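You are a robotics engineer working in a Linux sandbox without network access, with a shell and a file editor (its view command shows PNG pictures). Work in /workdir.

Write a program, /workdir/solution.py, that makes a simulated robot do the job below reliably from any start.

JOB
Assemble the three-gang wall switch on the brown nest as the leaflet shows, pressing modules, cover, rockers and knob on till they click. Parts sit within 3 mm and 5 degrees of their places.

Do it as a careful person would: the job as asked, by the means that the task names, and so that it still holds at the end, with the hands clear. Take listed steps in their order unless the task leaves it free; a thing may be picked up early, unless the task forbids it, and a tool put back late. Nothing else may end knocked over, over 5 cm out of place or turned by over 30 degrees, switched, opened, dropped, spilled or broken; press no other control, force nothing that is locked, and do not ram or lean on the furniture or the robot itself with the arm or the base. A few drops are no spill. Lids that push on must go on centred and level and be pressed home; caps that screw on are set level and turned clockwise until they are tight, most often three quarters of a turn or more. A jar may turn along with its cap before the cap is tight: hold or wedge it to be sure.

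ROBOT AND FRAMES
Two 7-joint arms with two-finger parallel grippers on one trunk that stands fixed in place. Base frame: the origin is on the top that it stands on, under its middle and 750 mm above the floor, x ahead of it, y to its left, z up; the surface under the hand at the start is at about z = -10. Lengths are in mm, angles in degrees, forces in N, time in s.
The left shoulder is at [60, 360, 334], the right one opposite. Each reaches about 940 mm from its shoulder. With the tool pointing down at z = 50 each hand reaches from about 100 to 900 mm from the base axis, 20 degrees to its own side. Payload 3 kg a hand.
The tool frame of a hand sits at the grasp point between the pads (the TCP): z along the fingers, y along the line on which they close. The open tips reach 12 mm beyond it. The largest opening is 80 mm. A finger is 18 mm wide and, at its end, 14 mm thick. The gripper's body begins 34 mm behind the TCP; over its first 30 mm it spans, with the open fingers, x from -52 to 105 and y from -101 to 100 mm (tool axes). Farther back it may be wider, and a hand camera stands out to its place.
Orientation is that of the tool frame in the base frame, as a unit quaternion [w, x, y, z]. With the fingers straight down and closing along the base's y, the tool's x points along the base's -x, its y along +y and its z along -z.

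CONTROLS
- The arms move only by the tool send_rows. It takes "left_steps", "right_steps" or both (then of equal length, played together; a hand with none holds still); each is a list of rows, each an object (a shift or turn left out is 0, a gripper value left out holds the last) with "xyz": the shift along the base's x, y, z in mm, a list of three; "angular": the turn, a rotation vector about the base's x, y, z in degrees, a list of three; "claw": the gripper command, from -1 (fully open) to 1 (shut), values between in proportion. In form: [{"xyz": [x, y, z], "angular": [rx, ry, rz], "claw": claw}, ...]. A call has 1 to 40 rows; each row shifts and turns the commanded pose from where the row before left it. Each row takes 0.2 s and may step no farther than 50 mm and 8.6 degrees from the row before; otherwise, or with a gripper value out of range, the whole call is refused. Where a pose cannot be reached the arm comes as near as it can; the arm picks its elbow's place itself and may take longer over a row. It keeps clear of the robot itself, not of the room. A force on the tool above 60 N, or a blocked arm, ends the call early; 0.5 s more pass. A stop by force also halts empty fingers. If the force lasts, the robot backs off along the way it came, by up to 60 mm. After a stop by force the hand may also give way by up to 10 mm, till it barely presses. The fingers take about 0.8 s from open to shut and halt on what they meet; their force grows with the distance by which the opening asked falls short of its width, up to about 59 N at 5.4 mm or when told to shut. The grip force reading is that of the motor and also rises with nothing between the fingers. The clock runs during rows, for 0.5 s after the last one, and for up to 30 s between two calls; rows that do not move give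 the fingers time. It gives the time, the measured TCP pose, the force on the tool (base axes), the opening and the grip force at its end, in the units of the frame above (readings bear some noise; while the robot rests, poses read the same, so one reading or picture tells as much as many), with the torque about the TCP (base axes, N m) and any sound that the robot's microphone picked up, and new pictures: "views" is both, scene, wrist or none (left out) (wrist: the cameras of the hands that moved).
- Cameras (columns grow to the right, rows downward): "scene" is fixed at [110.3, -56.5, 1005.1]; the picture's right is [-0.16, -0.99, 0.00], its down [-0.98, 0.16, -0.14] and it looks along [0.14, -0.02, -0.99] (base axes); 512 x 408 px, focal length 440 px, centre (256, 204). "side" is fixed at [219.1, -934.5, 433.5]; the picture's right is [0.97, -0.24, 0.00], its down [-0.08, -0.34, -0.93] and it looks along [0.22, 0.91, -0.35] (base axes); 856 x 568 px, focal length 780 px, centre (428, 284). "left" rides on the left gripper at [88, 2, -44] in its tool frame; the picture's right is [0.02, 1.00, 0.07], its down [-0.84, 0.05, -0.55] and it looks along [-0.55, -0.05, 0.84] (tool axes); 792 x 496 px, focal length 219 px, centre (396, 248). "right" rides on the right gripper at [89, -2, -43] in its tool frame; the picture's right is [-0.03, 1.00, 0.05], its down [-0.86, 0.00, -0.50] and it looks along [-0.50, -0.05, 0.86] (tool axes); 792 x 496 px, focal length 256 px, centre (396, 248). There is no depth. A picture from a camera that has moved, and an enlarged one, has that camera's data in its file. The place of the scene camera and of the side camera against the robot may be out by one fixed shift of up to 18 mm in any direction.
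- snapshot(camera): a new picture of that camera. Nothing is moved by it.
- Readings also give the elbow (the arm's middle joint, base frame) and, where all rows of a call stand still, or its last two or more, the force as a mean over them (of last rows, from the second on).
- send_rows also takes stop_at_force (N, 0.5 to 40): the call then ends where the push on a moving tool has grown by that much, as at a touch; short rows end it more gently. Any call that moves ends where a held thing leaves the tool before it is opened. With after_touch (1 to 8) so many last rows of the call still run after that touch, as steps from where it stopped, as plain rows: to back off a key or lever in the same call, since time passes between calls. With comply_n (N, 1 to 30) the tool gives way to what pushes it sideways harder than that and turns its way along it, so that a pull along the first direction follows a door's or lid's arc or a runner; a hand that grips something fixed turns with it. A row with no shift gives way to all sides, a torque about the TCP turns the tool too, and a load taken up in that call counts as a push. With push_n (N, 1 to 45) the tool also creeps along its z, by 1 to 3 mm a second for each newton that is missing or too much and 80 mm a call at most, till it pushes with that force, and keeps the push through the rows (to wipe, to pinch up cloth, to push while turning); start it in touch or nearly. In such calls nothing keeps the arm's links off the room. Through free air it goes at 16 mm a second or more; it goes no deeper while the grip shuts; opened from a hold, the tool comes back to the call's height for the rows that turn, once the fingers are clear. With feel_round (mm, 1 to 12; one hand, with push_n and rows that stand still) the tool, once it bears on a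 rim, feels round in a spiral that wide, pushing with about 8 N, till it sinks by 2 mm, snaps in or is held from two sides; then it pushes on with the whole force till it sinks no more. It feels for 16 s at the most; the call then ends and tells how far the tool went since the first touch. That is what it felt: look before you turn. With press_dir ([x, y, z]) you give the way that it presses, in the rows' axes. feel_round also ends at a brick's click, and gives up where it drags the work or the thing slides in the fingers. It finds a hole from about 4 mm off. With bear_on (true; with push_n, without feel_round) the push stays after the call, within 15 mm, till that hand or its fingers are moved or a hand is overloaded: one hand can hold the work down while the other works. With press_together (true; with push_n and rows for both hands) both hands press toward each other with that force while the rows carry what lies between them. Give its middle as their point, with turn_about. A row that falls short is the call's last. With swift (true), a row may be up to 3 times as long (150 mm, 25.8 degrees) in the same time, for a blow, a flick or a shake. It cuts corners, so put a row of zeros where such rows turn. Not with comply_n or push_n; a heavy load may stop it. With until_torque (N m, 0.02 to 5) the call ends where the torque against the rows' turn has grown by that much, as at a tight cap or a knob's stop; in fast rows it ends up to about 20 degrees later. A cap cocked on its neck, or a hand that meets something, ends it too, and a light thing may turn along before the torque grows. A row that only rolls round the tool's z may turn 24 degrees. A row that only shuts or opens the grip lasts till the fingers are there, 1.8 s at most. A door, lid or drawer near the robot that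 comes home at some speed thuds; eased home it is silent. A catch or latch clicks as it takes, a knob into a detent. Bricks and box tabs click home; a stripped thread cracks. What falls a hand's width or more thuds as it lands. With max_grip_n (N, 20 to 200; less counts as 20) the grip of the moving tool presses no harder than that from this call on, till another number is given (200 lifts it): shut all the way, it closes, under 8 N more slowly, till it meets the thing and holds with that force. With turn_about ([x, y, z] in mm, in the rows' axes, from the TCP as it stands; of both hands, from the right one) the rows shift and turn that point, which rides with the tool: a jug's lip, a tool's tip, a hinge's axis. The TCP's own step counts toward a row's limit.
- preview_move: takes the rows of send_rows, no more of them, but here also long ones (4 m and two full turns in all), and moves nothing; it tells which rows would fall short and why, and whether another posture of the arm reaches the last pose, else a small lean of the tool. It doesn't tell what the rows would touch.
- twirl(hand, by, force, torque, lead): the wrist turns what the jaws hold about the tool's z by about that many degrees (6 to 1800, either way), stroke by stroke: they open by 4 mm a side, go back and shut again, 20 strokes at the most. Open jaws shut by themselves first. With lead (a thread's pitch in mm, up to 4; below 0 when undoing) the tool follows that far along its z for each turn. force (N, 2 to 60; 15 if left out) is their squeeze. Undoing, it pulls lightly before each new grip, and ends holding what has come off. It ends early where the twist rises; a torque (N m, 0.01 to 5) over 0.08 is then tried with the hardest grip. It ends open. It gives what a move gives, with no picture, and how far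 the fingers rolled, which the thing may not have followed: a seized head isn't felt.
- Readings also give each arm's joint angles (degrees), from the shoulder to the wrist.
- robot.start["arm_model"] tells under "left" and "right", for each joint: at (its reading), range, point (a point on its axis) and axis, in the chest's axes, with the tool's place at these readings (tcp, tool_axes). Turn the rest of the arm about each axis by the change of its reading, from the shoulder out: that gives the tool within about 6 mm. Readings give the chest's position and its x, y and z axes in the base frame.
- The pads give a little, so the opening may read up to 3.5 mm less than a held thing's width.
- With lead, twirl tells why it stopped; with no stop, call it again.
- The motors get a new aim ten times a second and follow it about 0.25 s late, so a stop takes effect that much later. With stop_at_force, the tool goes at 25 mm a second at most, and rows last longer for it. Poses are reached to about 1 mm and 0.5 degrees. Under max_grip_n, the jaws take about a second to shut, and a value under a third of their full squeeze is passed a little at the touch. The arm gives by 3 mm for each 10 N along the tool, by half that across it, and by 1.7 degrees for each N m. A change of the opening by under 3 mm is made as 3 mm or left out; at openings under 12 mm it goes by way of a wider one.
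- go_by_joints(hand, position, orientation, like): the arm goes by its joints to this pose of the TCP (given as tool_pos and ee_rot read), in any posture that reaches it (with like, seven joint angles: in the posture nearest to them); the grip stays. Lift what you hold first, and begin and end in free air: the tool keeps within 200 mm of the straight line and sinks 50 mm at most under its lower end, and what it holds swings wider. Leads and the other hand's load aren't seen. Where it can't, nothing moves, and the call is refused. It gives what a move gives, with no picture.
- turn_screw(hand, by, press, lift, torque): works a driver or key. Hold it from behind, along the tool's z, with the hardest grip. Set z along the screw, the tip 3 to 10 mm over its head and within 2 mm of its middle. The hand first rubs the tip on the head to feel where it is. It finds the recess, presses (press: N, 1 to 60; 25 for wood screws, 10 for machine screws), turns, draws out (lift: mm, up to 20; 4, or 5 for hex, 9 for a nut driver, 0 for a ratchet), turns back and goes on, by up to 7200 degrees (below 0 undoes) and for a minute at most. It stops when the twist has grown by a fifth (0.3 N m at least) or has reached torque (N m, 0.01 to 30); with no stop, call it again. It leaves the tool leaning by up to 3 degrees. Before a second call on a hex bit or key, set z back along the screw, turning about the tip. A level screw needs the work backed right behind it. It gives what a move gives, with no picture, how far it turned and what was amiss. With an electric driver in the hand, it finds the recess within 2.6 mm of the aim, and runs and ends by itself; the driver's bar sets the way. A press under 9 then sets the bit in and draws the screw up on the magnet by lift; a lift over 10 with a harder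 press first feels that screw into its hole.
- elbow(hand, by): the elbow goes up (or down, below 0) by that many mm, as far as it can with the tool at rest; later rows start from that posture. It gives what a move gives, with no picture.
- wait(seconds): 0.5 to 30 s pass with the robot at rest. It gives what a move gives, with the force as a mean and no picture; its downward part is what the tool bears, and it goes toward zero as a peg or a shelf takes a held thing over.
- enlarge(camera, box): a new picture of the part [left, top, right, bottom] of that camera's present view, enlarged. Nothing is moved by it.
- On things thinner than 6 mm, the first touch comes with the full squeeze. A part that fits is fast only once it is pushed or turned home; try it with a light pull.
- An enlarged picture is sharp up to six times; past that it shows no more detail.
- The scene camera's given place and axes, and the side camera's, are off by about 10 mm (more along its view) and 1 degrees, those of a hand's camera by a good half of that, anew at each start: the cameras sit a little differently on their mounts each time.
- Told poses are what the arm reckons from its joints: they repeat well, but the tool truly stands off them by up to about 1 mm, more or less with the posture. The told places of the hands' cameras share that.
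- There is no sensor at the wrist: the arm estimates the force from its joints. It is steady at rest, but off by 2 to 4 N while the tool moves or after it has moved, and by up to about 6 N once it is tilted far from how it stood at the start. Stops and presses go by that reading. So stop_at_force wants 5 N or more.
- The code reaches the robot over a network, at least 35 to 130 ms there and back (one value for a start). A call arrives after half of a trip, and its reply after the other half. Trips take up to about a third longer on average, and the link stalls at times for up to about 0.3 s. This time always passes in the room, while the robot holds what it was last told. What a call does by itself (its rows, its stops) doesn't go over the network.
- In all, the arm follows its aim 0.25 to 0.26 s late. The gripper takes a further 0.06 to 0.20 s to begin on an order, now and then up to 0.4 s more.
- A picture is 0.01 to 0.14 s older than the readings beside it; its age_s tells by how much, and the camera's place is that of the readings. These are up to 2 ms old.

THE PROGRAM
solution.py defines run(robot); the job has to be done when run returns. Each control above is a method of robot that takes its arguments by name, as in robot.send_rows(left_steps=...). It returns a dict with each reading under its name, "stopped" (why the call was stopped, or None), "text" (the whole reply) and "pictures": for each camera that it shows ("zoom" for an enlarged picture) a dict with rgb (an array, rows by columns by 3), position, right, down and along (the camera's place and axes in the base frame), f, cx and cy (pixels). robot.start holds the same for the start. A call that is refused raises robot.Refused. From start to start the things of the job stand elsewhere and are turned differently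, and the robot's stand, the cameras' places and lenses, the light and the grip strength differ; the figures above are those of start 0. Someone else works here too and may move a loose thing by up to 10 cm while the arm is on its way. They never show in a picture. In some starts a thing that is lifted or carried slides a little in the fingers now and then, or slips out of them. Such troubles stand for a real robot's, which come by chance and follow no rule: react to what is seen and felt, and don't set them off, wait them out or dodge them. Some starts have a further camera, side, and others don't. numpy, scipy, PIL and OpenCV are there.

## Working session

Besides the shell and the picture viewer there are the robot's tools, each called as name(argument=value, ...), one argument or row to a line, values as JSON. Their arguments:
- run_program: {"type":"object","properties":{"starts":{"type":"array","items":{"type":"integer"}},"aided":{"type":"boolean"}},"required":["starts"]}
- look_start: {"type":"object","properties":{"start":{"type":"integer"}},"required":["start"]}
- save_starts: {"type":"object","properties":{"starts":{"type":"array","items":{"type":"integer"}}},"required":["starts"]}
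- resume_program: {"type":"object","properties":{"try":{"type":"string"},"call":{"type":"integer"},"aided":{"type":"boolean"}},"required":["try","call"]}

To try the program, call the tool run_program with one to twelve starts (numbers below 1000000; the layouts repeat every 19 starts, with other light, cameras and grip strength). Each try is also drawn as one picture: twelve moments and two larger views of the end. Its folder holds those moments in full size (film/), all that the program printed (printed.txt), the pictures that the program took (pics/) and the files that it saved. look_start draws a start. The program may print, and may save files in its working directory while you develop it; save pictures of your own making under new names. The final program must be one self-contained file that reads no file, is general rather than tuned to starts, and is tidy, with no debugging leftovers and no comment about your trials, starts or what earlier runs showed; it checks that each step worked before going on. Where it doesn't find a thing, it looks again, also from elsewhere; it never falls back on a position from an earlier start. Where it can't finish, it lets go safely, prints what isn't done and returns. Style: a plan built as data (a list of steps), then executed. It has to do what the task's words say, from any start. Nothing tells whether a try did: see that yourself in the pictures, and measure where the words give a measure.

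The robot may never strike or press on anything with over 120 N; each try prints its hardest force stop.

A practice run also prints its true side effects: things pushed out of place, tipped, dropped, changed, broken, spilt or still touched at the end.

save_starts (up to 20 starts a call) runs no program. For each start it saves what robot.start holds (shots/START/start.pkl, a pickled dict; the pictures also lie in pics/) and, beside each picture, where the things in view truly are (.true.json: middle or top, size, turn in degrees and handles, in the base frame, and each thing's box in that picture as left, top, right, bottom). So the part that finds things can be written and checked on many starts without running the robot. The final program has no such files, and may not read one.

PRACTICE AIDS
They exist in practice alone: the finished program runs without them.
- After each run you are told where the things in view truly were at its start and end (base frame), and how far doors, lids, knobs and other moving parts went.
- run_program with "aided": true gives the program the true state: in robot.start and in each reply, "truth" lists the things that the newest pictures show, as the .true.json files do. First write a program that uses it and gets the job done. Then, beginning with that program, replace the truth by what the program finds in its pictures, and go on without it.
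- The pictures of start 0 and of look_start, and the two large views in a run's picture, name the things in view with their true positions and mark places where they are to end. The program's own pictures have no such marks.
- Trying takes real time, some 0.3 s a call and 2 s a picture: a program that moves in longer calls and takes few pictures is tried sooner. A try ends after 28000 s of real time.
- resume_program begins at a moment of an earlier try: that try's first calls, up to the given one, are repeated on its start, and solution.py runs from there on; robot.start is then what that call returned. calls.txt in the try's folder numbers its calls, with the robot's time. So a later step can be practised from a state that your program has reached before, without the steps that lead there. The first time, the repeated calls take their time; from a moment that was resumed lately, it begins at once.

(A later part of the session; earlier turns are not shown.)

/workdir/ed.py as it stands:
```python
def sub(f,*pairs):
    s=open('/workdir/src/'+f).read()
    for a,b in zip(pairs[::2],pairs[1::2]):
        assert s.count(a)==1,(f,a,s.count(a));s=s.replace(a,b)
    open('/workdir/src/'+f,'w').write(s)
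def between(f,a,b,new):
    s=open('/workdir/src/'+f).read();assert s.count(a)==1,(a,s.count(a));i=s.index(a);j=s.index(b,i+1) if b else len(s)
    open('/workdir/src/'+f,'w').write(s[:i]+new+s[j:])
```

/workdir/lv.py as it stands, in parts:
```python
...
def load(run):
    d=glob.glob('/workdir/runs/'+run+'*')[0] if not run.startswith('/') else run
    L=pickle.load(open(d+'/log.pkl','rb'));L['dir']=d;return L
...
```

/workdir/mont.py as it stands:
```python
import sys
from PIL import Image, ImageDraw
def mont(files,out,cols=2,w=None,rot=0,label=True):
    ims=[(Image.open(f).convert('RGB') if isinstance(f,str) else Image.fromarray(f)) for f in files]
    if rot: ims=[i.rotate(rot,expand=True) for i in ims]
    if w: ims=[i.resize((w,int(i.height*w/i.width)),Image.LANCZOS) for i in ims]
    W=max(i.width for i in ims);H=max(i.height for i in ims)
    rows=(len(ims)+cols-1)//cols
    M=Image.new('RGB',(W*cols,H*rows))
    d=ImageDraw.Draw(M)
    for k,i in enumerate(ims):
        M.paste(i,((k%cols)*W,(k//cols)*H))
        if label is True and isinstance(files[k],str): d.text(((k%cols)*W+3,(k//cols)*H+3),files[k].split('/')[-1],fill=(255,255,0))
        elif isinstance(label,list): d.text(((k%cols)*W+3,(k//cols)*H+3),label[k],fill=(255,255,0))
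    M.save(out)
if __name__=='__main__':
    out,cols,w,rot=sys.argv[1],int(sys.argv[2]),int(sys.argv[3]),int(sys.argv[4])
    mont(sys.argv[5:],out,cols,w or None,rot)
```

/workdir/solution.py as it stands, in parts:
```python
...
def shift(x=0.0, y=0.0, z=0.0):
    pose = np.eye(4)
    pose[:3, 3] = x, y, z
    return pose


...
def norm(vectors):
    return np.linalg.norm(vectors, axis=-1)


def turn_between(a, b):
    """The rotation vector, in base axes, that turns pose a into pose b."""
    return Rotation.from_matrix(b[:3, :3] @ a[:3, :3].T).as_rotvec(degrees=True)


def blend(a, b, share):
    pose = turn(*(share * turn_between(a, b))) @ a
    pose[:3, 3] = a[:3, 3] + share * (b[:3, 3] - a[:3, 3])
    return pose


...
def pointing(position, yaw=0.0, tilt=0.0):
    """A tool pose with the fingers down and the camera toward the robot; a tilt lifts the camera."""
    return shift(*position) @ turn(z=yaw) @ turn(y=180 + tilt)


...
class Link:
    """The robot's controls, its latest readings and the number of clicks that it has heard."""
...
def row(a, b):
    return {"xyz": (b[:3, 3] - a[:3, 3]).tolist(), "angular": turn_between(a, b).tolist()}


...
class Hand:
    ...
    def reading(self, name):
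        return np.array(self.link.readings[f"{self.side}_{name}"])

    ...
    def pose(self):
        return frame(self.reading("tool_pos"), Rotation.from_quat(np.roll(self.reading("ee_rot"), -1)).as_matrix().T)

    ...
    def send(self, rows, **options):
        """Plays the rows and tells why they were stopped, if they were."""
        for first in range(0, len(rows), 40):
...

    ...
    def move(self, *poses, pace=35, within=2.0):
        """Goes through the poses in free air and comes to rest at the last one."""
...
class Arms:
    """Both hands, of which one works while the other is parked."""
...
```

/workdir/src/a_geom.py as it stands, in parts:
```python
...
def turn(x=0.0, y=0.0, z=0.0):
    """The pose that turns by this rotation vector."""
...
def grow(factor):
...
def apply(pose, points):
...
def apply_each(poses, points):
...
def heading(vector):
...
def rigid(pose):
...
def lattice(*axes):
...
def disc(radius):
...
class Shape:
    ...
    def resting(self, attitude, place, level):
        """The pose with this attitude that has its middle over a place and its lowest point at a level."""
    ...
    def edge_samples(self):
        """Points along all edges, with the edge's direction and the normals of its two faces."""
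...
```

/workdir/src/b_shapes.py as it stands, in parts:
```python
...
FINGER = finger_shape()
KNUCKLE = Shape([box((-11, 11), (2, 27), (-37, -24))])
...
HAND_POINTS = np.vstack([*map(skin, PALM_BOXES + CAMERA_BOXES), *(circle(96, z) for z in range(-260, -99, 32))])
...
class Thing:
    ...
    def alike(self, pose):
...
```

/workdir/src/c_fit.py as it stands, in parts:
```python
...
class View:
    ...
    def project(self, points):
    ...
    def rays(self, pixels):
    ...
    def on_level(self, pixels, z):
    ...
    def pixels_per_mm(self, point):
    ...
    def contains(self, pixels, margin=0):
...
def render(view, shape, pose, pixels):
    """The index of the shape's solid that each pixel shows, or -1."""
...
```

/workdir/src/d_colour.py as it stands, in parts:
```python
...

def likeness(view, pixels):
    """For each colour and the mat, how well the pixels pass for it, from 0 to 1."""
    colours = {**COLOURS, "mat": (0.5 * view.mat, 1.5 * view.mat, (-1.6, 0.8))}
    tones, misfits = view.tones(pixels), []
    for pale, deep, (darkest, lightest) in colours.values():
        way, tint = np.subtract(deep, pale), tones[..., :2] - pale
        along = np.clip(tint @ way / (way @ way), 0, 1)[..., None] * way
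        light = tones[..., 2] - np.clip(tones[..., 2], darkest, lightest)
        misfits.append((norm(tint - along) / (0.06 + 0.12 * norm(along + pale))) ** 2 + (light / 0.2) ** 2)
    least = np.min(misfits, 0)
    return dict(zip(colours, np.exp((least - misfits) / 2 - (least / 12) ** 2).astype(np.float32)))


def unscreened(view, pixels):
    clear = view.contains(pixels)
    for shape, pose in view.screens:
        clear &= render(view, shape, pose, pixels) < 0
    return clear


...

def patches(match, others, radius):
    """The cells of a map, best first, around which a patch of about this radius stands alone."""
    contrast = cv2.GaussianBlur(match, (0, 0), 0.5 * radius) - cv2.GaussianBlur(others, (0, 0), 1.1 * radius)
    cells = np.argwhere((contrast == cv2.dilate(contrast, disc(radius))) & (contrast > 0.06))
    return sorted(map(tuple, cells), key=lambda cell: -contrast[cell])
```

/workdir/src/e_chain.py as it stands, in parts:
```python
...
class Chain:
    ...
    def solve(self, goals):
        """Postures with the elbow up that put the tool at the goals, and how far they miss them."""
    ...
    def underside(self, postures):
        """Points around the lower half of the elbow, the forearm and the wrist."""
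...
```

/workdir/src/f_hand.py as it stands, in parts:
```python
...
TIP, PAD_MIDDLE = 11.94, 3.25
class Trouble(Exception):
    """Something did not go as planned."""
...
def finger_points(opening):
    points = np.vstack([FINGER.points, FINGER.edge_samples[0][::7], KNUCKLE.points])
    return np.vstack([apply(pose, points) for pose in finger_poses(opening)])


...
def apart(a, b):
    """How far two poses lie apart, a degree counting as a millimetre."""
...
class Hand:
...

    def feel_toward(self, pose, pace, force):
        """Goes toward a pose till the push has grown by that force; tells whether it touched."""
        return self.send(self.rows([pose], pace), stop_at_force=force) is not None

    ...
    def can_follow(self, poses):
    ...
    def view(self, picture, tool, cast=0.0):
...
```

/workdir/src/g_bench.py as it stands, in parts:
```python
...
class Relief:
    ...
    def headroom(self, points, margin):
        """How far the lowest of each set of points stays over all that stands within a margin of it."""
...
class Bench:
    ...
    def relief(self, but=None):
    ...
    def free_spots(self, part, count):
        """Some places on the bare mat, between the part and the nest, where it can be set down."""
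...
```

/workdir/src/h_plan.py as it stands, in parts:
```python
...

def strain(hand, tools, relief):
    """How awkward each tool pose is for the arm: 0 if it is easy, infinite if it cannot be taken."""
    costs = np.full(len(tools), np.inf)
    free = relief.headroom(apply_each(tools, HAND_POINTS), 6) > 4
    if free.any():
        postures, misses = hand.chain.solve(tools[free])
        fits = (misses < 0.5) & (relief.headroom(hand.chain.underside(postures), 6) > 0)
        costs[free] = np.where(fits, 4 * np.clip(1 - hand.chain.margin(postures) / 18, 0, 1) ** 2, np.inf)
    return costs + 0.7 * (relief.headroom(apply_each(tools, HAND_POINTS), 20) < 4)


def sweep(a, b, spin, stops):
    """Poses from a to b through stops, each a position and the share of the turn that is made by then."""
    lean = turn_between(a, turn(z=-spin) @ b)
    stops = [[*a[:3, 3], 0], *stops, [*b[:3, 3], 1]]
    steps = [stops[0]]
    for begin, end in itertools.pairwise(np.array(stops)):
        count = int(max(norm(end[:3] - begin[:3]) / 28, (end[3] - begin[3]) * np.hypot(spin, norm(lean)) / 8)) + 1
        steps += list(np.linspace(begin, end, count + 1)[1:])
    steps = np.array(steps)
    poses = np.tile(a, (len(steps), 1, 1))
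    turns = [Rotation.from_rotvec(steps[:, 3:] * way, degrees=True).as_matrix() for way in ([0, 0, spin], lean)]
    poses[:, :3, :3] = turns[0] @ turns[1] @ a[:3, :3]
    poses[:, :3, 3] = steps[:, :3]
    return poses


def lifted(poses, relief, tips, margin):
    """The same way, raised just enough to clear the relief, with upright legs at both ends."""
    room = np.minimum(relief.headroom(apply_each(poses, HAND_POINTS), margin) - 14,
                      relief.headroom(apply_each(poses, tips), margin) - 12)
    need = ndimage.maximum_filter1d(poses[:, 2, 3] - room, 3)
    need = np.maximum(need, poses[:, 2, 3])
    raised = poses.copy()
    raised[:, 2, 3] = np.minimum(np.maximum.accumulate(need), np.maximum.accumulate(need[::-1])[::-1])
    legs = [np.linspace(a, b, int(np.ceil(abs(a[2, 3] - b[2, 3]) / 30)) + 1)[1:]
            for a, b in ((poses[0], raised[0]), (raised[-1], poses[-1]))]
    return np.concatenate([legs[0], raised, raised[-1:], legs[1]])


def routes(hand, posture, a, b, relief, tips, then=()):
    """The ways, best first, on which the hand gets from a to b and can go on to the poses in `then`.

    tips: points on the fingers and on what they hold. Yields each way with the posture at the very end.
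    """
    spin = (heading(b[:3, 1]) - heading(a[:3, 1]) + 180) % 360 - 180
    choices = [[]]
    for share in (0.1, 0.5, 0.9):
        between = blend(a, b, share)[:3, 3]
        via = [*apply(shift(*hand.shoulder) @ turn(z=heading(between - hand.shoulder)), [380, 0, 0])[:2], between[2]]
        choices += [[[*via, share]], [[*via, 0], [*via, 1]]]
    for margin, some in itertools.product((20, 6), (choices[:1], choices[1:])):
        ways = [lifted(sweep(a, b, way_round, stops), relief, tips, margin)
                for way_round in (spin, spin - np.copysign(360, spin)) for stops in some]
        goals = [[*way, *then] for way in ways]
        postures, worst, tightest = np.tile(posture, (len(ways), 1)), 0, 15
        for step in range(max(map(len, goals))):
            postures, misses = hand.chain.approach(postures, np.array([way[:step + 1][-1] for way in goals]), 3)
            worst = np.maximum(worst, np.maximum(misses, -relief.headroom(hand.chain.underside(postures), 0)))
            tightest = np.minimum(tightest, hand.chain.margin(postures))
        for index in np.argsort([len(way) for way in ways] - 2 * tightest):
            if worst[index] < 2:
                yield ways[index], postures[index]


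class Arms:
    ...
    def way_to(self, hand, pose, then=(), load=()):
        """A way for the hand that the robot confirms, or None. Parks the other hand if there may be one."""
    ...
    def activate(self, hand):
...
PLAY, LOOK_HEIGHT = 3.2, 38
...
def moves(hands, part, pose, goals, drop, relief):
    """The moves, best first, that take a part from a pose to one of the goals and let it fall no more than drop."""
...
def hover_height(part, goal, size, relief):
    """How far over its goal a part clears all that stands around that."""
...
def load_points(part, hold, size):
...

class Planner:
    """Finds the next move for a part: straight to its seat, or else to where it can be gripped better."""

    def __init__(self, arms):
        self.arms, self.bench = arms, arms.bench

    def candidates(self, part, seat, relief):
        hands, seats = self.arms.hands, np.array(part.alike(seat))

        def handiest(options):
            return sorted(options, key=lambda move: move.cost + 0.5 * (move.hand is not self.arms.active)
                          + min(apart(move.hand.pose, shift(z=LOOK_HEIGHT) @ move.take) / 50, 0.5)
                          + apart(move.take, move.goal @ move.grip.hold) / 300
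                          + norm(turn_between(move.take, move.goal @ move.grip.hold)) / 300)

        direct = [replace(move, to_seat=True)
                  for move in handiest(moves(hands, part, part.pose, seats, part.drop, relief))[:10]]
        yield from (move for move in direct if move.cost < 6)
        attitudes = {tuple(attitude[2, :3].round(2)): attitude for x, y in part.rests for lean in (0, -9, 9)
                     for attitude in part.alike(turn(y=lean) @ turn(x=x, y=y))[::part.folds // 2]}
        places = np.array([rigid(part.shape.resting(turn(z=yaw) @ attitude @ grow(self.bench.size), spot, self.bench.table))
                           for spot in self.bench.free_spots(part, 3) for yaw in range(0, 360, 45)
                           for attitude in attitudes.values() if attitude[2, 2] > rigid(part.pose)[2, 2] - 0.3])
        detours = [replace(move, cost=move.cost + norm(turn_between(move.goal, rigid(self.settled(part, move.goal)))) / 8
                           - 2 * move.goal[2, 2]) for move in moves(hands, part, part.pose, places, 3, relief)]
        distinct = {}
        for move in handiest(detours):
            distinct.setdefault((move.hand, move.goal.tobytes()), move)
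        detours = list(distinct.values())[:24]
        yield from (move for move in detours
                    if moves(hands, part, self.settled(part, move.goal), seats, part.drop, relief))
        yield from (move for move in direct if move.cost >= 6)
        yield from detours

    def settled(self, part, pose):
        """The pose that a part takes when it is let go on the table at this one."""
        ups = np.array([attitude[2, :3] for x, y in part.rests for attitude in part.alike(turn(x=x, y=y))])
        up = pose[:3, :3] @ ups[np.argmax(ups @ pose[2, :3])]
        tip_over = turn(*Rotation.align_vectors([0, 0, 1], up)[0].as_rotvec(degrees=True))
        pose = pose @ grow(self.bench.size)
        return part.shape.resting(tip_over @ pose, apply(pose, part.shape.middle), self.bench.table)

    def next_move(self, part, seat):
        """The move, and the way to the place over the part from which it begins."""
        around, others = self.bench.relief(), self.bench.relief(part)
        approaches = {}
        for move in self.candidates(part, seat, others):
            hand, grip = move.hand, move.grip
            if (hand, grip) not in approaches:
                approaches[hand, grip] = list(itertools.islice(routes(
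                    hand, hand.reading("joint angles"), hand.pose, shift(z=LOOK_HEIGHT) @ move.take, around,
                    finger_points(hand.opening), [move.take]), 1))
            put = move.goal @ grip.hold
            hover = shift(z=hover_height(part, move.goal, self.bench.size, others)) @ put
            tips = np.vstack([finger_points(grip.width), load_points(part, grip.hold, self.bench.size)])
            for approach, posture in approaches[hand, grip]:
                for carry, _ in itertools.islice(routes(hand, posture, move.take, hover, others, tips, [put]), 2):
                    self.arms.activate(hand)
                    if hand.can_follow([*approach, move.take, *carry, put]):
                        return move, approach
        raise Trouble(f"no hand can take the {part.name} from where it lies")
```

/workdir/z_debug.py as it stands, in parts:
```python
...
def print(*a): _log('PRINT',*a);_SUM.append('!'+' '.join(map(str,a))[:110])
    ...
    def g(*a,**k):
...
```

```bash
cd /workdir && cat > sim.py <<'EOF'
"""kinematic stand-in for planner tests"""
from dev import *
import json
NAMES={'grid frame':'grid frame','light switch module':'light module','dimmer module':'dimmer module','heater switch module':'heater module','cover frame':'cover frame','white rocker':'white rocker','red rocker':'red rocker','dimmer knob':'knob'}
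def truth(s):
    T={}
    for f in glob.glob(f'/workdir/shots/{s}/pics/*true*'):
        for t in json.load(open(f))['things'] or []: T[(t['name'],tuple(t['centre']))]=t
    return list(T.values())
if __name__=='__main__':
    for s in range(19):
        T=truth(s);g={t['name']:t for t in T}
        print(s,'missing',[n for n in NAMES if n not in g],[(NAMES[n][:3],*map(int,g[n]['centre'][:2])) for n in NAMES if n in g],g['grid frame']['yaw'],'leaf',g['switch leaflet']['centre'],g['switch leaflet']['yaw'],g['switch leaflet']['size'],{(t['tilt']) for t in T if t['name'] in NAMES})
    print({t['name'] for s in range(19) for t in truth(s)})
EOF
python3 sim.py | sed "s/'//g; s/\.0//g; s/, /,/g"; ls runs
```

```text
0 missing [] [(gri,268,83),(lig,226,-328),(dim,471,-25),(hea,538,-270),(cov,167,-153),(whi,490,-249),(red,437,-72),(kno,159,-267)] -84 leaf [629,34,125] -82 [426,195,269] {0,87}
1 missing [] [(gri,264,208),(lig,301,-232),(dim,531,-249),(hea,172,-296),(cov,174,33),(whi,270,-68),(red,108,-131),(kno,438,-195)] -87 leaf [569,30,123] -89 [417,191,263] {0,87}
2 missing [] [(gri,235,166),(lig,464,-96),(dim,440,-320),(hea,383,-50),(cov,375,156),(whi,220,-210),(red,160,-57),(kno,204,-92)] -95 leaf [601,22,117] -87 [394,181,249] {0,87}
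3 missing [] [(gri,285,180),(lig,385,-210),(dim,267,-181),(hea,359,-117),(cov,179,111),(whi,432,-143),(red,271,-374),(kno,165,-208)] -89 leaf [644,2,123] -86 [419,192,265] {0,87}
4 missing [] [(gri,267,53),(lig,86,-87),(dim,365,-9),(hea,379,-259),(cov,387,90),(whi,434,-110),(red,178,-157),(kno,299,-391)] -85 leaf [629,-59,132] -90 [421,193,266] {0,87}
5 missing [] [(gri,282,128),(lig,359,-324),(dim,280,-135),(hea,233,-88),(cov,469,213),(whi,464,-257),(red,449,-333),(kno,494,-111)] -90 leaf [628,-110,137] -91 [438,201,277] {0,87}
6 missing [] [(gri,207,181),(lig,180,-111),(dim,394,-204),(hea,249,-358),(cov,356,150),(whi,307,-266),(red,79,-187),(kno,172,18)] -84 leaf [557,-55,125] -93 [427,196,270] {0,87}
7 missing [] [(gri,284,61),(lig,420,-28),(dim,331,-298),(hea,220,-386),(cov,416,76),(whi,238,-259),(red,296,-445),(kno,151,-204)] -96 leaf [615,-137,140] -94 [447,205,282] {0,87}
8 missing [] [(gri,290,150),(lig,255,-178),(dim,378,-241),(hea,282,-325),(cov,419,130),(whi,447,-90),(red,433,-368),(kno,217,-58)] -87 leaf [649,-31,141] -89 [451,207,285] {0,87}
9 missing [] [(gri,270,188),(lig,134,-180),(dim,312,-180),(hea,502,-274),(cov,388,194),(whi,281,-294),(red,270,2),(kno,375,-79)] -84 leaf [649,56,117] -81 [389,178,246] {0,87}
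10 missing [] [(gri,261,87),(lig,241,-71),(dim,288,-179),(hea,406,-258),(cov,168,20),(whi,366,-421),(red,290,-350),(kno,121,-151)] -92 leaf [568,-142,132] -96 [437,200,276] {0,87}
11 missing [] [(gri,231,128),(lig,348,-168),(dim,192,41),(hea,345,-238),(cov,366,255),(whi,183,-370),(red,202,-101),(kno,161,-174)] -88 leaf [575,-65,120] -68 [399,183,252] {0,87}
12 missing [] [(gri,312,143),(lig,268,-245),(dim,387,-261),(hea,443,-171),(cov,471,226),(whi,298,57),(red,332,-341),(kno,454,89)] -87 leaf [652,-57,136] -92 [442,203,279] {0,87}
13 missing [] [(gri,286,156),(lig,372,-311),(dim,240,-113),(hea,149,141),(cov,427,142),(whi,397,-178),(red,184,-13),(kno,249,-264)] -90 leaf [639,44,119] -94 [390,179,246] {0,87}
14 missing [] [(gri,252,-121),(lig,212,-237),(dim,365,-656),(hea,151,-248),(cov,113,-145),(whi,117,-494),(red,162,-645),(kno,159,-398)] -96 leaf [439,-354,128] -105 [409,188,258] {0,87}
15 missing [] [(gri,192,179),(lig,156,-11),(dim,276,-81),(hea,239,-140),(cov,354,229),(whi,386,23),(red,371,-157),(kno,280,-297)] -96 leaf [545,74,133] -87 [446,205,282] {0,87}
16 missing [] [(gri,328,93),(lig,238,-301),(dim,452,-13),(hea,283,14),(cov,478,102),(whi,213,-120),(red,273,-67),(kno,480,-127)] -97 leaf [645,-90,134] -93 [425,195,269] {0,87}
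17 missing [] [(gri,286,111),(lig,365,130),(dim,286,-187),(hea,432,-192),(cov,420,245),(whi,525,-59),(red,460,-34),(kno,525,-216)] -83 leaf [654,-61,121] -90 [396,182,250] {0,87}
18 missing [] [(gri,281,49),(lig,324,-378),(dim,458,-177),(hea,333,-246),(cov,417,107),(whi,145,-155),(red,219,-107),(kno,440,-253)] -90 leaf [616,-176,128] -93 [437,200,276] {0,87}
{red rocker,switch bench bin,strip leaflet,heater switch module,boxed wall switch,dimmer knob,strip bench bin,white rocker,cover frame,light switch module,grid frame,switch leaflet,dimmer module}
002_start0
003_start0
004_start0
005_start0
005_start10
005_start15
005_start4
006_start1
006_start10
006_start11
006_start14
006_start19
006_start2
006_start29
006_start3
006_start5
006_start6
007_start0
008_start0
009_start0
010_start0
011_start0
012_start0
013_start0
014_start0
015_start5
016_start2
016_start3
016_start7
```

```bash
cd /workdir && sed -n 100,106p runs/015_start5/calls.txt | cut -c1-300; grep -n "aim\|cmd" x_hand.py | head -20
```

```text
100 113.3 s send_rows
101 115.1 s send_rows
102 116.7 s send_rows
103 116.9 s preview_move
104 120.5 s send_rows
105 120.6 s enlarge
106 121.9 s send_rows
```

```bash
cd /workdir && cat > exp6.py <<'EOF'

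import pickle
def run(robot):
    link=Link(robot);arms=Arms(link);L,R=arms.left,arms.right
    for h in arms.hands: h.move(shift(-30,0,390-h.pose[2,3])@h.pose,within=5)
    L.move(L.parking,within=5)
    rng=np.random.default_rng(0);out=[]
    h=R
    cmd=[h.pose]
    def go(p,tag,pace=35,tail=0,**o):
        a=cmd[0];n=int(max(norm(p[:3,3]-a[:3,3])/pace,norm(turn_between(a,p))/8.4))+1
        r=h.send([row(a,blend(a,p,1/n))]*n+[{}]*tail,**o);cmd[0]=p
        out.append((tag,p,h.pose,h.reading('joint angles'),h.reading('ft_force'),r))
    for yaw,tilt in((0,0),(90,0),(90,63),(0,20)):
        p=pointing((330,-60,200),yaw,tilt)
        go(p,'arrive',tail=1);go(p,'still',tail=4)
        for k in range(6): p=shift(z=-3)@p;go(p,'down3')
        go(p,'still',tail=4)
        for k in range(4): p=shift(z=-4)@p;go(p,'feel4',pace=1.01,stop_at_force=14)
        for k in range(8): p=shift(*rng.normal(0,.4,2),0)@p;go(p,'side')
        for k in range(8): p=shift(*rng.normal(0,.3,2),-1.5)@p;go(p,'glide')
        for k in range(8): p=shift(.15,0,0)@p;go(p,'creep')
    pickle.dump(out,open('pos.pkl','wb'))
EOF
cat src/*.py exp6.py > solution.py
```

```text
(no output)
```

run_program(
  starts=[3],
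  aided=true,
)

```text
start 3: the program ran to its end; ended at 144 s after 151 calls; force stops 0; side effects: none; picture: runs/017_start3/film.png
truly, at the start (base frame, mm): grid frame middle [285.0, 180.0, 5.0], turned -89.0 degrees; light switch module middle [385.0, -210.0, 1.0], turned -162.0 degrees; dimmer module middle [267.0, -181.0, 1.0], turned 14.0 degrees; heater switch module middle [359.0, -117.0, 1.0], turned -12.0 degrees; cover frame middle [179.0, 111.0, -4.0], turned -116.0 degrees; white rocker middle [432.0, -143.0, -5.0], turned 162.0 degrees; red rocker middle [271.0, -374.0, -5.0], turned -48.0 degrees; dimmer knob middle [165.0, -208.0, -2.0], turned 32.0 degrees; boxed wall switch middle [676.0, -408.0, 93.0], turned -128.0 degrees; switch leaflet middle [644.0, 2.0, 123.0], turned -86.0 degrees; boxed wall switch middle [678.0, -410.0, 52.0], turned -131.0 degrees; boxed wall switch middle [679.0, -411.0, 11.0], turned -134.0 degrees; switch bench bin middle [623.0, 368.0, 21.0], turned -79.0 degrees
truly, at the end (base frame, mm): grid frame middle [285.0, 180.0, 5.0], turned -89.0 degrees; light switch module middle [385.0, -210.0, 1.0], turned -162.0 degrees; dimmer module middle [267.0, -181.0, 1.0], turned 14.0 degrees; heater switch module middle [359.0, -117.0, 1.0], turned -12.0 degrees; cover frame middle [179.0, 111.0, -4.0], turned -116.0 degrees; white rocker middle [432.0, -143.0, -5.0], turned 162.0 degrees; red rocker middle [271.0, -374.0, -5.0], turned -48.0 degrees; dimmer knob middle [165.0, -208.0, -2.0], turned 32.0 degrees; switch leaflet middle [644.0, 2.0, 123.0], turned -86.0 degrees
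```

```bash
cd /workdir && cat > t1.py <<'EOF'
from dev import *
o=pickle.load(open(sorted(glob.glob('runs/*/pos.pkl'))[-1],'rb'))
E=np.array([(m-p)[:3,3] for t,p,m,*_ in o]);b=E.mean(0);print('bias',b)
last=None
for (t,p,m,q,f,r),e in zip(o,E-b):
    if t!=last: print('\n',t,end=' ')
    last=t;print('%.1f,%.1f,%.1f'%tuple(e),end=' | ')
EOF
python3 t1.py
```

```text
bias [-0.55 -0.16  0.46]

 arrive -0.2,0.2,-0.4 | 
 still 0.0,-0.0,-0.2 | 
 down3 0.0,-0.0,-0.4 | 0.0,0.2,0.1 | -0.1,-0.0,0.0 | 0.2,0.3,-0.3 | 0.3,0.3,0.0 | 0.1,0.3,-0.3 | 
 still 0.1,0.4,-0.1 | 
 feel4 0.4,0.6,0.2 | 0.1,0.4,-0.8 | 0.1,0.4,-0.1 | 0.1,0.3,0.3 | 
 side 0.1,0.3,0.4 | -0.2,0.3,0.4 | 0.1,0.1,0.4 | 0.2,0.0,-0.4 | 0.4,0.4,-0.5 | 0.7,0.4,-0.5 | 0.4,-0.3,-0.5 | 1.0,0.0,-0.5 | 
 glide 0.4,0.2,-0.7 | 0.3,-0.2,-0.2 | 0.4,-0.6,-0.6 | 0.7,-0.5,0.0 | 0.6,-0.2,-0.1 | 0.9,-0.1,-0.6 | 0.9,-0.3,-0.2 | 0.4,-0.4,-0.7 | 
 creep 0.4,-0.3,-0.4 | 0.3,-0.4,-0.5 | 0.1,-0.4,-0.5 | -0.0,-0.4,-0.5 | -0.2,-0.3,-0.5 | 0.5,-0.3,-0.5 | -0.1,-0.2,-0.5 | -0.1,-0.2,-0.5 | 
 arrive 0.5,0.5,0.0 | 
 still 0.5,0.4,-0.1 | 
 down3 0.6,0.5,0.0 | 0.6,0.5,-0.2 | 0.4,0.4,-0.2 | 0.6,-0.1,-0.6 | 0.3,-0.0,0.2 | 0.4,-0.2,0.0 | 
 still 0.5,-0.1,0.1 | 
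 feel4 0.6,0.2,-0.4 | 0.6,0.3,0.0 | 0.7,0.4,-0.1 | 0.3,0.1,-0.4 | 
 side 0.3,0.0,-0.3 | 0.2,-0.1,-0.3 | 0.5,-0.1,-0.3 | 0.5,0.1,-0.2 | 0.2,0.0,-0.4 | 0.4,-0.2,-0.2 | 0.1,0.1,-0.1 | 0.4,-0.1,-0.2 | 
 glide -0.4,-0.2,-0.2 | 0.1,0.0,-0.1 | 0.0,-0.2,-0.4 | 0.5,-0.3,-0.1 | 0.5,-0.4,-0.7 | 0.8,-0.2,-0.1 | -0.2,-0.4,0.0 | 0.7,-0.5,-0.1 | 
 creep 0.6,-0.5,0.0 | 0.4,-0.5,0.0 | 0.3,-0.5,0.0 | 0.1,-0.5,0.0 | -0.0,-0.5,0.0 | -0.2,-0.5,0.0 | -0.3,-0.5,0.0 | -0.5,-0.5,0.0 | 
 arrive 0.3,-0.0,0.5 | 
 still 0.2,-0.0,0.3 | 
 down3 0.0,0.1,0.5 | 0.2,0.1,-0.2 | 0.2,0.2,0.4 | 0.0,-0.0,0.1 | 0.0,-0.0,0.7 | 0.0,0.1,0.3 | 
 still 0.0,0.1,0.4 | 
 feel4 -0.1,0.2,0.5 | 0.0,0.4,0.6 | -0.2,0.3,0.0 | -0.3,-0.0,0.0 | 
 side -0.5,0.1,0.1 | 0.2,-0.6,0.2 | -0.2,0.3,0.2 | -0.2,0.0,0.2 | 0.3,-0.1,0.2 | -0.5,0.4,0.1 | -0.3,0.0,0.1 | -0.3,-0.8,0.1 | 
 glide -0.5,-0.6,0.9 | -0.1,-0.1,0.5 | 0.3,-0.1,0.6 | -0.0,-0.5,0.4 | -0.6,-0.2,0.4 | -0.6,-0.3,0.2 | -0.4,0.0,0.2 | -0.5,-0.5,0.3 | 
 creep -0.7,-0.5,0.5 | -0.8,-0.5,0.4 | -1.0,-0.5,0.4 | -0.2,0.1,0.8 | -0.4,0.1,0.9 | -0.5,0.1,0.9 | -0.7,0.1,0.9 | -0.8,0.1,0.9 | 
 arrive -0.3,0.1,-0.4 | 
 still -0.3,0.1,-0.2 | 
 down3 0.0,0.3,0.0 | -0.2,0.3,-0.5 | -0.4,0.1,0.2 | -0.3,0.1,-0.1 | -0.2,0.2,-0.6 | 0.0,0.1,-0.2 | 
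 still 0.0,0.2,-0.2 | 
 feel4 -0.2,-0.0,-0.7 | -0.3,0.2,-0.2 | 0.1,0.2,0.2 | -0.5,0.3,-0.3 | 
 side -0.5,0.5,-0.1 | -0.1,0.1,0.0 | -0.3,-0.2,0.0 | -0.2,0.2,0.0 | -0.6,0.7,0.0 | -0.3,0.4,0.0 | -0.5,0.6,-0.2 | -0.1,0.6,-0.2 | 
 glide -0.1,0.5,0.3 | -0.8,-0.4,-0.2 | -1.2,-0.1,-0.1 | -0.5,0.0,-0.3 | -0.5,0.1,-0.2 | -0.5,0.5,-0.1 | -0.4,0.4,-0.5 | -0.0,0.2,0.0 | 
 creep -0.2,0.2,0.1 | -0.3,0.2,0.0 | -0.5,0.2,0.0 | -0.6,0.2,0.0 | -0.8,0.2,0.0 | -0.9,0.2,0.0 | -1.1,0.2,0.0 | -1.2,0.2,0.0 | 
```

```bash
cd /workdir && cat > e1.py <<'EOF'
from ed import *
# ---- colours
between('d_colour.py','def unscreened(','def patches(','''def unexplained(view, pixels):
    """Which pixels show something other than the shapes that the view is known to have in it."""
    seen, clear = likeness(view, pixels), view.contains(pixels)
    for shape, pose in view.screens:
        colours = {solid.colour for solid in shape.solids}
        colours |= NEUTRAL if colours & NEUTRAL else set()
        fits = None in colours or np.max([seen[colour] for colour in colours], 0) > 0.15
        clear &= ~(fits & (render(view, shape, pose, pixels) >= 0))
    return clear


def match_colours(view, shape, poses, slack, credit):
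    """Slides poses that lie at one place, by up to slack, to where the view has the shape's colours.

    Returns for each pose how well its colours match there, from 0 to 1, and the pose as slid.
    Pixels that other things may account for match with the given credit.
    """
    middle = apply(poses[0], shape.middle)
    cell = shape.radius / 19
    steps = int(slack / cell)
    offsets = np.arange(-23 - steps, 24 + steps) * cell * view.pixels_per_mm(middle)
    offsets *= norm(view.rays(view.project(middle)))
    pixels = view.project(middle) + lattice(offsets, offsets)
    clear = unexplained(view, pixels).astype(np.float32)
    seen = {colour: match * clear for colour, match in likeness(view, pixels).items()}
    colours = np.array([solid.colour for solid in shape.solids] + [""])
    own = np.max([seen[colour] for colour in colours[:-1]], 0)

    def total(image, mask):
        return cv2.matchTemplate(image, mask.astype(np.float32), cv2.TM_CCORR)

    matches = []
    for pose in poses:
        drawn = colours[render(view, shape, pose, pixels[steps:steps + 47, steps:steps + 47])]
        inside = drawn != ""
        halo = cv2.dilate(inside.astype(np.uint8), disc(2)) > inside
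        hits = sum(total(seen[colour] + credit * (1 - clear), drawn == colour) for colour in set(colours[:-1]))
        score = hits / (inside.sum() + 1 + total(own, halo))
        column, row = np.unravel_index(score.argmax(), score.shape)
        centre = apply(pose, shape.middle)
        slid = view.on_level(view.project(centre) + offsets[[23 + column, 23 + row]], centre[2])
        matches.append((float(score.max()), shift(*(slid - centre)) @ pose if steps else pose))
    return matches


def agreement(view, shape, pose):
    return match_colours(view, shape, [pose], 0, 0.7)[0][0]


''')
sub('d_colour.py','''}


def likeness''','''}
NEUTRAL = {"black", "grey", "steel", "white"}


def likeness''')
sub('g_bench.py','unscreened(','unexplained(')
sub('f_hand.py','''    points = np.vstack([FINGER.points, FINGER.edge_samples[0][::7], KNUCKLE.points])
''','''    tip = lattice(np.linspace(-8.7, 8.7, 7), np.linspace(0, 14.36, 6), [TIP]).reshape(-1, 3)
    points = np.vstack([tip, FINGER.points, FINGER.edge_samples[0][::7], KNUCKLE.points])
''','''    def feel_toward(''','''    def line_up(self, pose, points):
        """Corrects the hand till these points of the tool frame stand right over where the pose has them."""
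        for tolerance in np.linspace(0.2, 0.5, 12):
            if norm((apply(pose, points) - apply(self.pose, points))[:, :2]).max() < tolerance:
                return
            self.send([row(self.pose, blend(self.pose, shift(z=self.pose[2, 3] - pose[2, 3]) @ pose, 0.8))])

    def feel_toward(''')
# ---- routes
between('h_plan.py','def strain(','def lifted(','''def strain(hand, tools, relief):
    """How awkward each tool pose is for the arm: 0 if it is easy, infinite if it cannot be taken."""
    costs, body = np.full(len(tools), np.inf), apply_each(tools, HAND_POINTS)
    free = relief.headroom(body, 6) > 4
    if free.any():
        postures, misses = hand.chain.solve(tools[free])
        arm = hand.chain.underside(postures)
        cramp = 4 * np.clip(1 - hand.chain.margin(postures) / 18, 0, 1) ** 2
        crowding = np.maximum(220 - norm(arm - hand.shoulder * [1, -1, 1]).min(1), 0) / 25
        costs[free] = np.where((misses < 0.5) & (relief.headroom(arm, 6) > 0), cramp + crowding, np.inf)
    return costs + 0.7 * (relief.headroom(body, 20) < 4)


def coordinates(tool):
    """The position, yaw, roll and tilt of a tool pose."""
    angles = Rotation.from_matrix((tool @ turn(y=180))[:3, :3]).as_euler("ZXY", degrees=True)
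    return np.concatenate([tool[:3, 3], angles])


def sweep(stops):
    """Tool poses, closely spaced, through stops that are given by their coordinates."""
    steps = [stops[0]]
    for begin, end in itertools.pairwise(np.array(stops)):
        count = int(max(norm(end[:3] - begin[:3]) / 28, norm(end[3:] - begin[3:]) / 8)) + 1
        steps += list(np.linspace(begin, end, count + 1)[1:])
    steps = np.array(steps)
    poses = np.tile(np.eye(4), (len(steps), 1, 1))
    poses[:, :3, :3] = Rotation.from_euler("ZXY", steps[:, 3:], degrees=True).as_matrix()
    poses[:, :3, 3] = steps[:, :3]
    return poses @ turn(y=180)


''')
between('h_plan.py','    spin = (heading(b','        goals = [[*way','''    begin, end = coordinates(a), coordinates(b)
    spin = (end[3] - begin[3] + 180) % 360 - 180
    straight, roundabout = [], []
    for yaw in (begin[3] + spin, begin[3] + spin - np.copysign(360, spin)):
        last = [*end[:3], yaw, *end[4:]]
        straight.append([begin, last])
        for between in np.linspace(begin[:3], end[:3], 3):
            easy = apply(turn(z=heading(between - hand.shoulder)), [380, 0, 0]) + [*hand.shoulder[:2], between[2]]
            for via, yaws in itertools.product((between, easy), ([(begin[3] + yaw) / 2], [begin[3], yaw])):
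                roundabout.append([begin, *([*via, each, 0, 0] for each in yaws), last])
    for margin, choices in itertools.product((20, 6), (straight, roundabout)):
        ways = [lifted(sweep(stops), relief, tips, margin) for stops in choices]
''')
between('h_plan.py','class Planner:',None,'''class Planner:
    """Finds the next move for a part: straight to its seat, or else to where it can be gripped better."""

    def __init__(self, arms):
        self.arms, self.bench = arms, arms.bench
        self.tried = {part: [] for part in self.bench.things.values()}

    def handiest(self, part, options):
        def cost(move):
            put = move.goal @ move.grip.hold
            return (move.cost + 0.8 * (move.hand is not self.arms.active) + apart(move.take, put) / 300
                    + norm(turn_between(move.take, put)) * part.shape.radius / 4500)
        return sorted(options, key=cost)

    def settled(self, part, pose):
        """The pose that a part takes when it is let go on the table at this one."""
        ups = np.array([attitude[2, :3] for x, y in part.rests for attitude in part.alike(turn(x=x, y=y))])
        up = pose[:3, :3] @ ups[np.argmax(ups @ pose[2, :3])]
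        tip_over = turn(*Rotation.align_vectors([0, 0, 1], up)[0].as_rotvec(degrees=True))
        pose = pose @ grow(self.bench.size)
        return part.shape.resting(tip_over @ pose, apply(pose, part.shape.middle), self.bench.table)

    def detours(self, part, relief):
        """Moves, best first, that lay a part on the table as it has not lain before, and more upright if they can."""
        bench, attitudes, distinct = self.bench, {}, {}
        for (x, y), lean in itertools.product(part.rests, (0, -8, 8, -16, 16)):
            for rest in part.alike(turn(x=x, y=y))[::part.folds // 2]:
                if rest[2, 2] > max(rigid(part.pose)[2, 2] - 0.3, -0.5) or not lean:
                    attitudes[(*rest[2, :3].round(2), lean)] = turn(y=lean) @ rest @ grow(bench.size)
        places = [rigid(part.shape.resting(turn(z=yaw) @ attitude, spot, bench.table))
                  for spot in bench.free_spots(part, 3) for yaw in range(0, 360, 45) for attitude in attitudes.values()]
        options = moves(self.arms.hands, part, part.pose, np.array(places), 3, relief)
        for move in options:
            rest = distinct.setdefault(move.goal.tobytes(), None)
            if rest is None:
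                rest = distinct[move.goal.tobytes()] = rigid(self.settled(part, move.goal))
            move.cost += norm(turn_between(move.goal, rest)) / 8 + 8 * (1 - rest[2, 2])
            move.cost += 20 * any(apart(rest, earlier) < 35 for earlier in self.tried[part])
        best = {}
        for move in self.handiest(part, options):
            best.setdefault((move.hand, move.goal.tobytes()), move)
        return list(best.values())[:30]

    def candidates(self, part, seat, relief):
        hands, seats = self.arms.hands, np.array(part.alike(seat))
        direct = [replace(move, to_seat=True)
                  for move in self.handiest(part, moves(hands, part, part.pose, seats, part.drop, relief))]
        yield from (move for move in direct[:40] if move.cost < AWKWARD)
        detours = self.detours(part, relief)
        for move in detours:
            onward = moves(hands, part, self.settled(part, move.goal), seats, part.drop, relief)
            if onward and onward[0].cost < min([then.cost for then in direct if then.cost >= AWKWARD], default=np.inf):
                yield move
        yield from (move for move in direct[:40] if move.cost >= AWKWARD)
        yield from detours

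    def next_move(self, part, seat):
        """The move, and the way to the place over the part from which it begins."""
        others, approaches = self.bench.relief(part), {}
        self.tried[part] += part.alike(rigid(part.pose))
        for move in self.candidates(part, seat, others):
            hand, grip = move.hand, move.grip
            key = (hand, move.take.tobytes())
            if key not in approaches:
                approaches[key] = self.arms.way_to(hand, shift(z=LOOK_HEIGHT) @ move.take, [move.take])
            if approaches[key] is None:
                continue
            put = move.goal @ grip.hold
            hover = shift(z=hover_height(part, move.goal, self.bench.size, others)) @ put
            tips = np.vstack([finger_points(grip.width), load_points(part, grip.hold, self.bench.size)])
            posture = hand.chain.solve(move.take[None])[0][0]
            for carry, _ in itertools.islice(routes(hand, posture, move.take, hover, others, tips, [put]), 3):
                self.arms.activate(hand)
                if hand.can_follow([*approaches[key], move.take, *carry, put]):
                    return move, approaches[key]
        raise Trouble(f"no hand can take the {part.name} from where it lies")


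''')
EOF
python3 e1.py; grep -n "unscreened" src/*.py
```

```text
src/i_scout.py:35:    maps = [cv2.blur((likeness(view, pixels)["white"] - 0.5) * unscreened(view, pixels), (3, 3)) for view in views]
src/i_scout.py:144:        seen, clear = likeness(view, pixels), unscreened(view, pixels)
```

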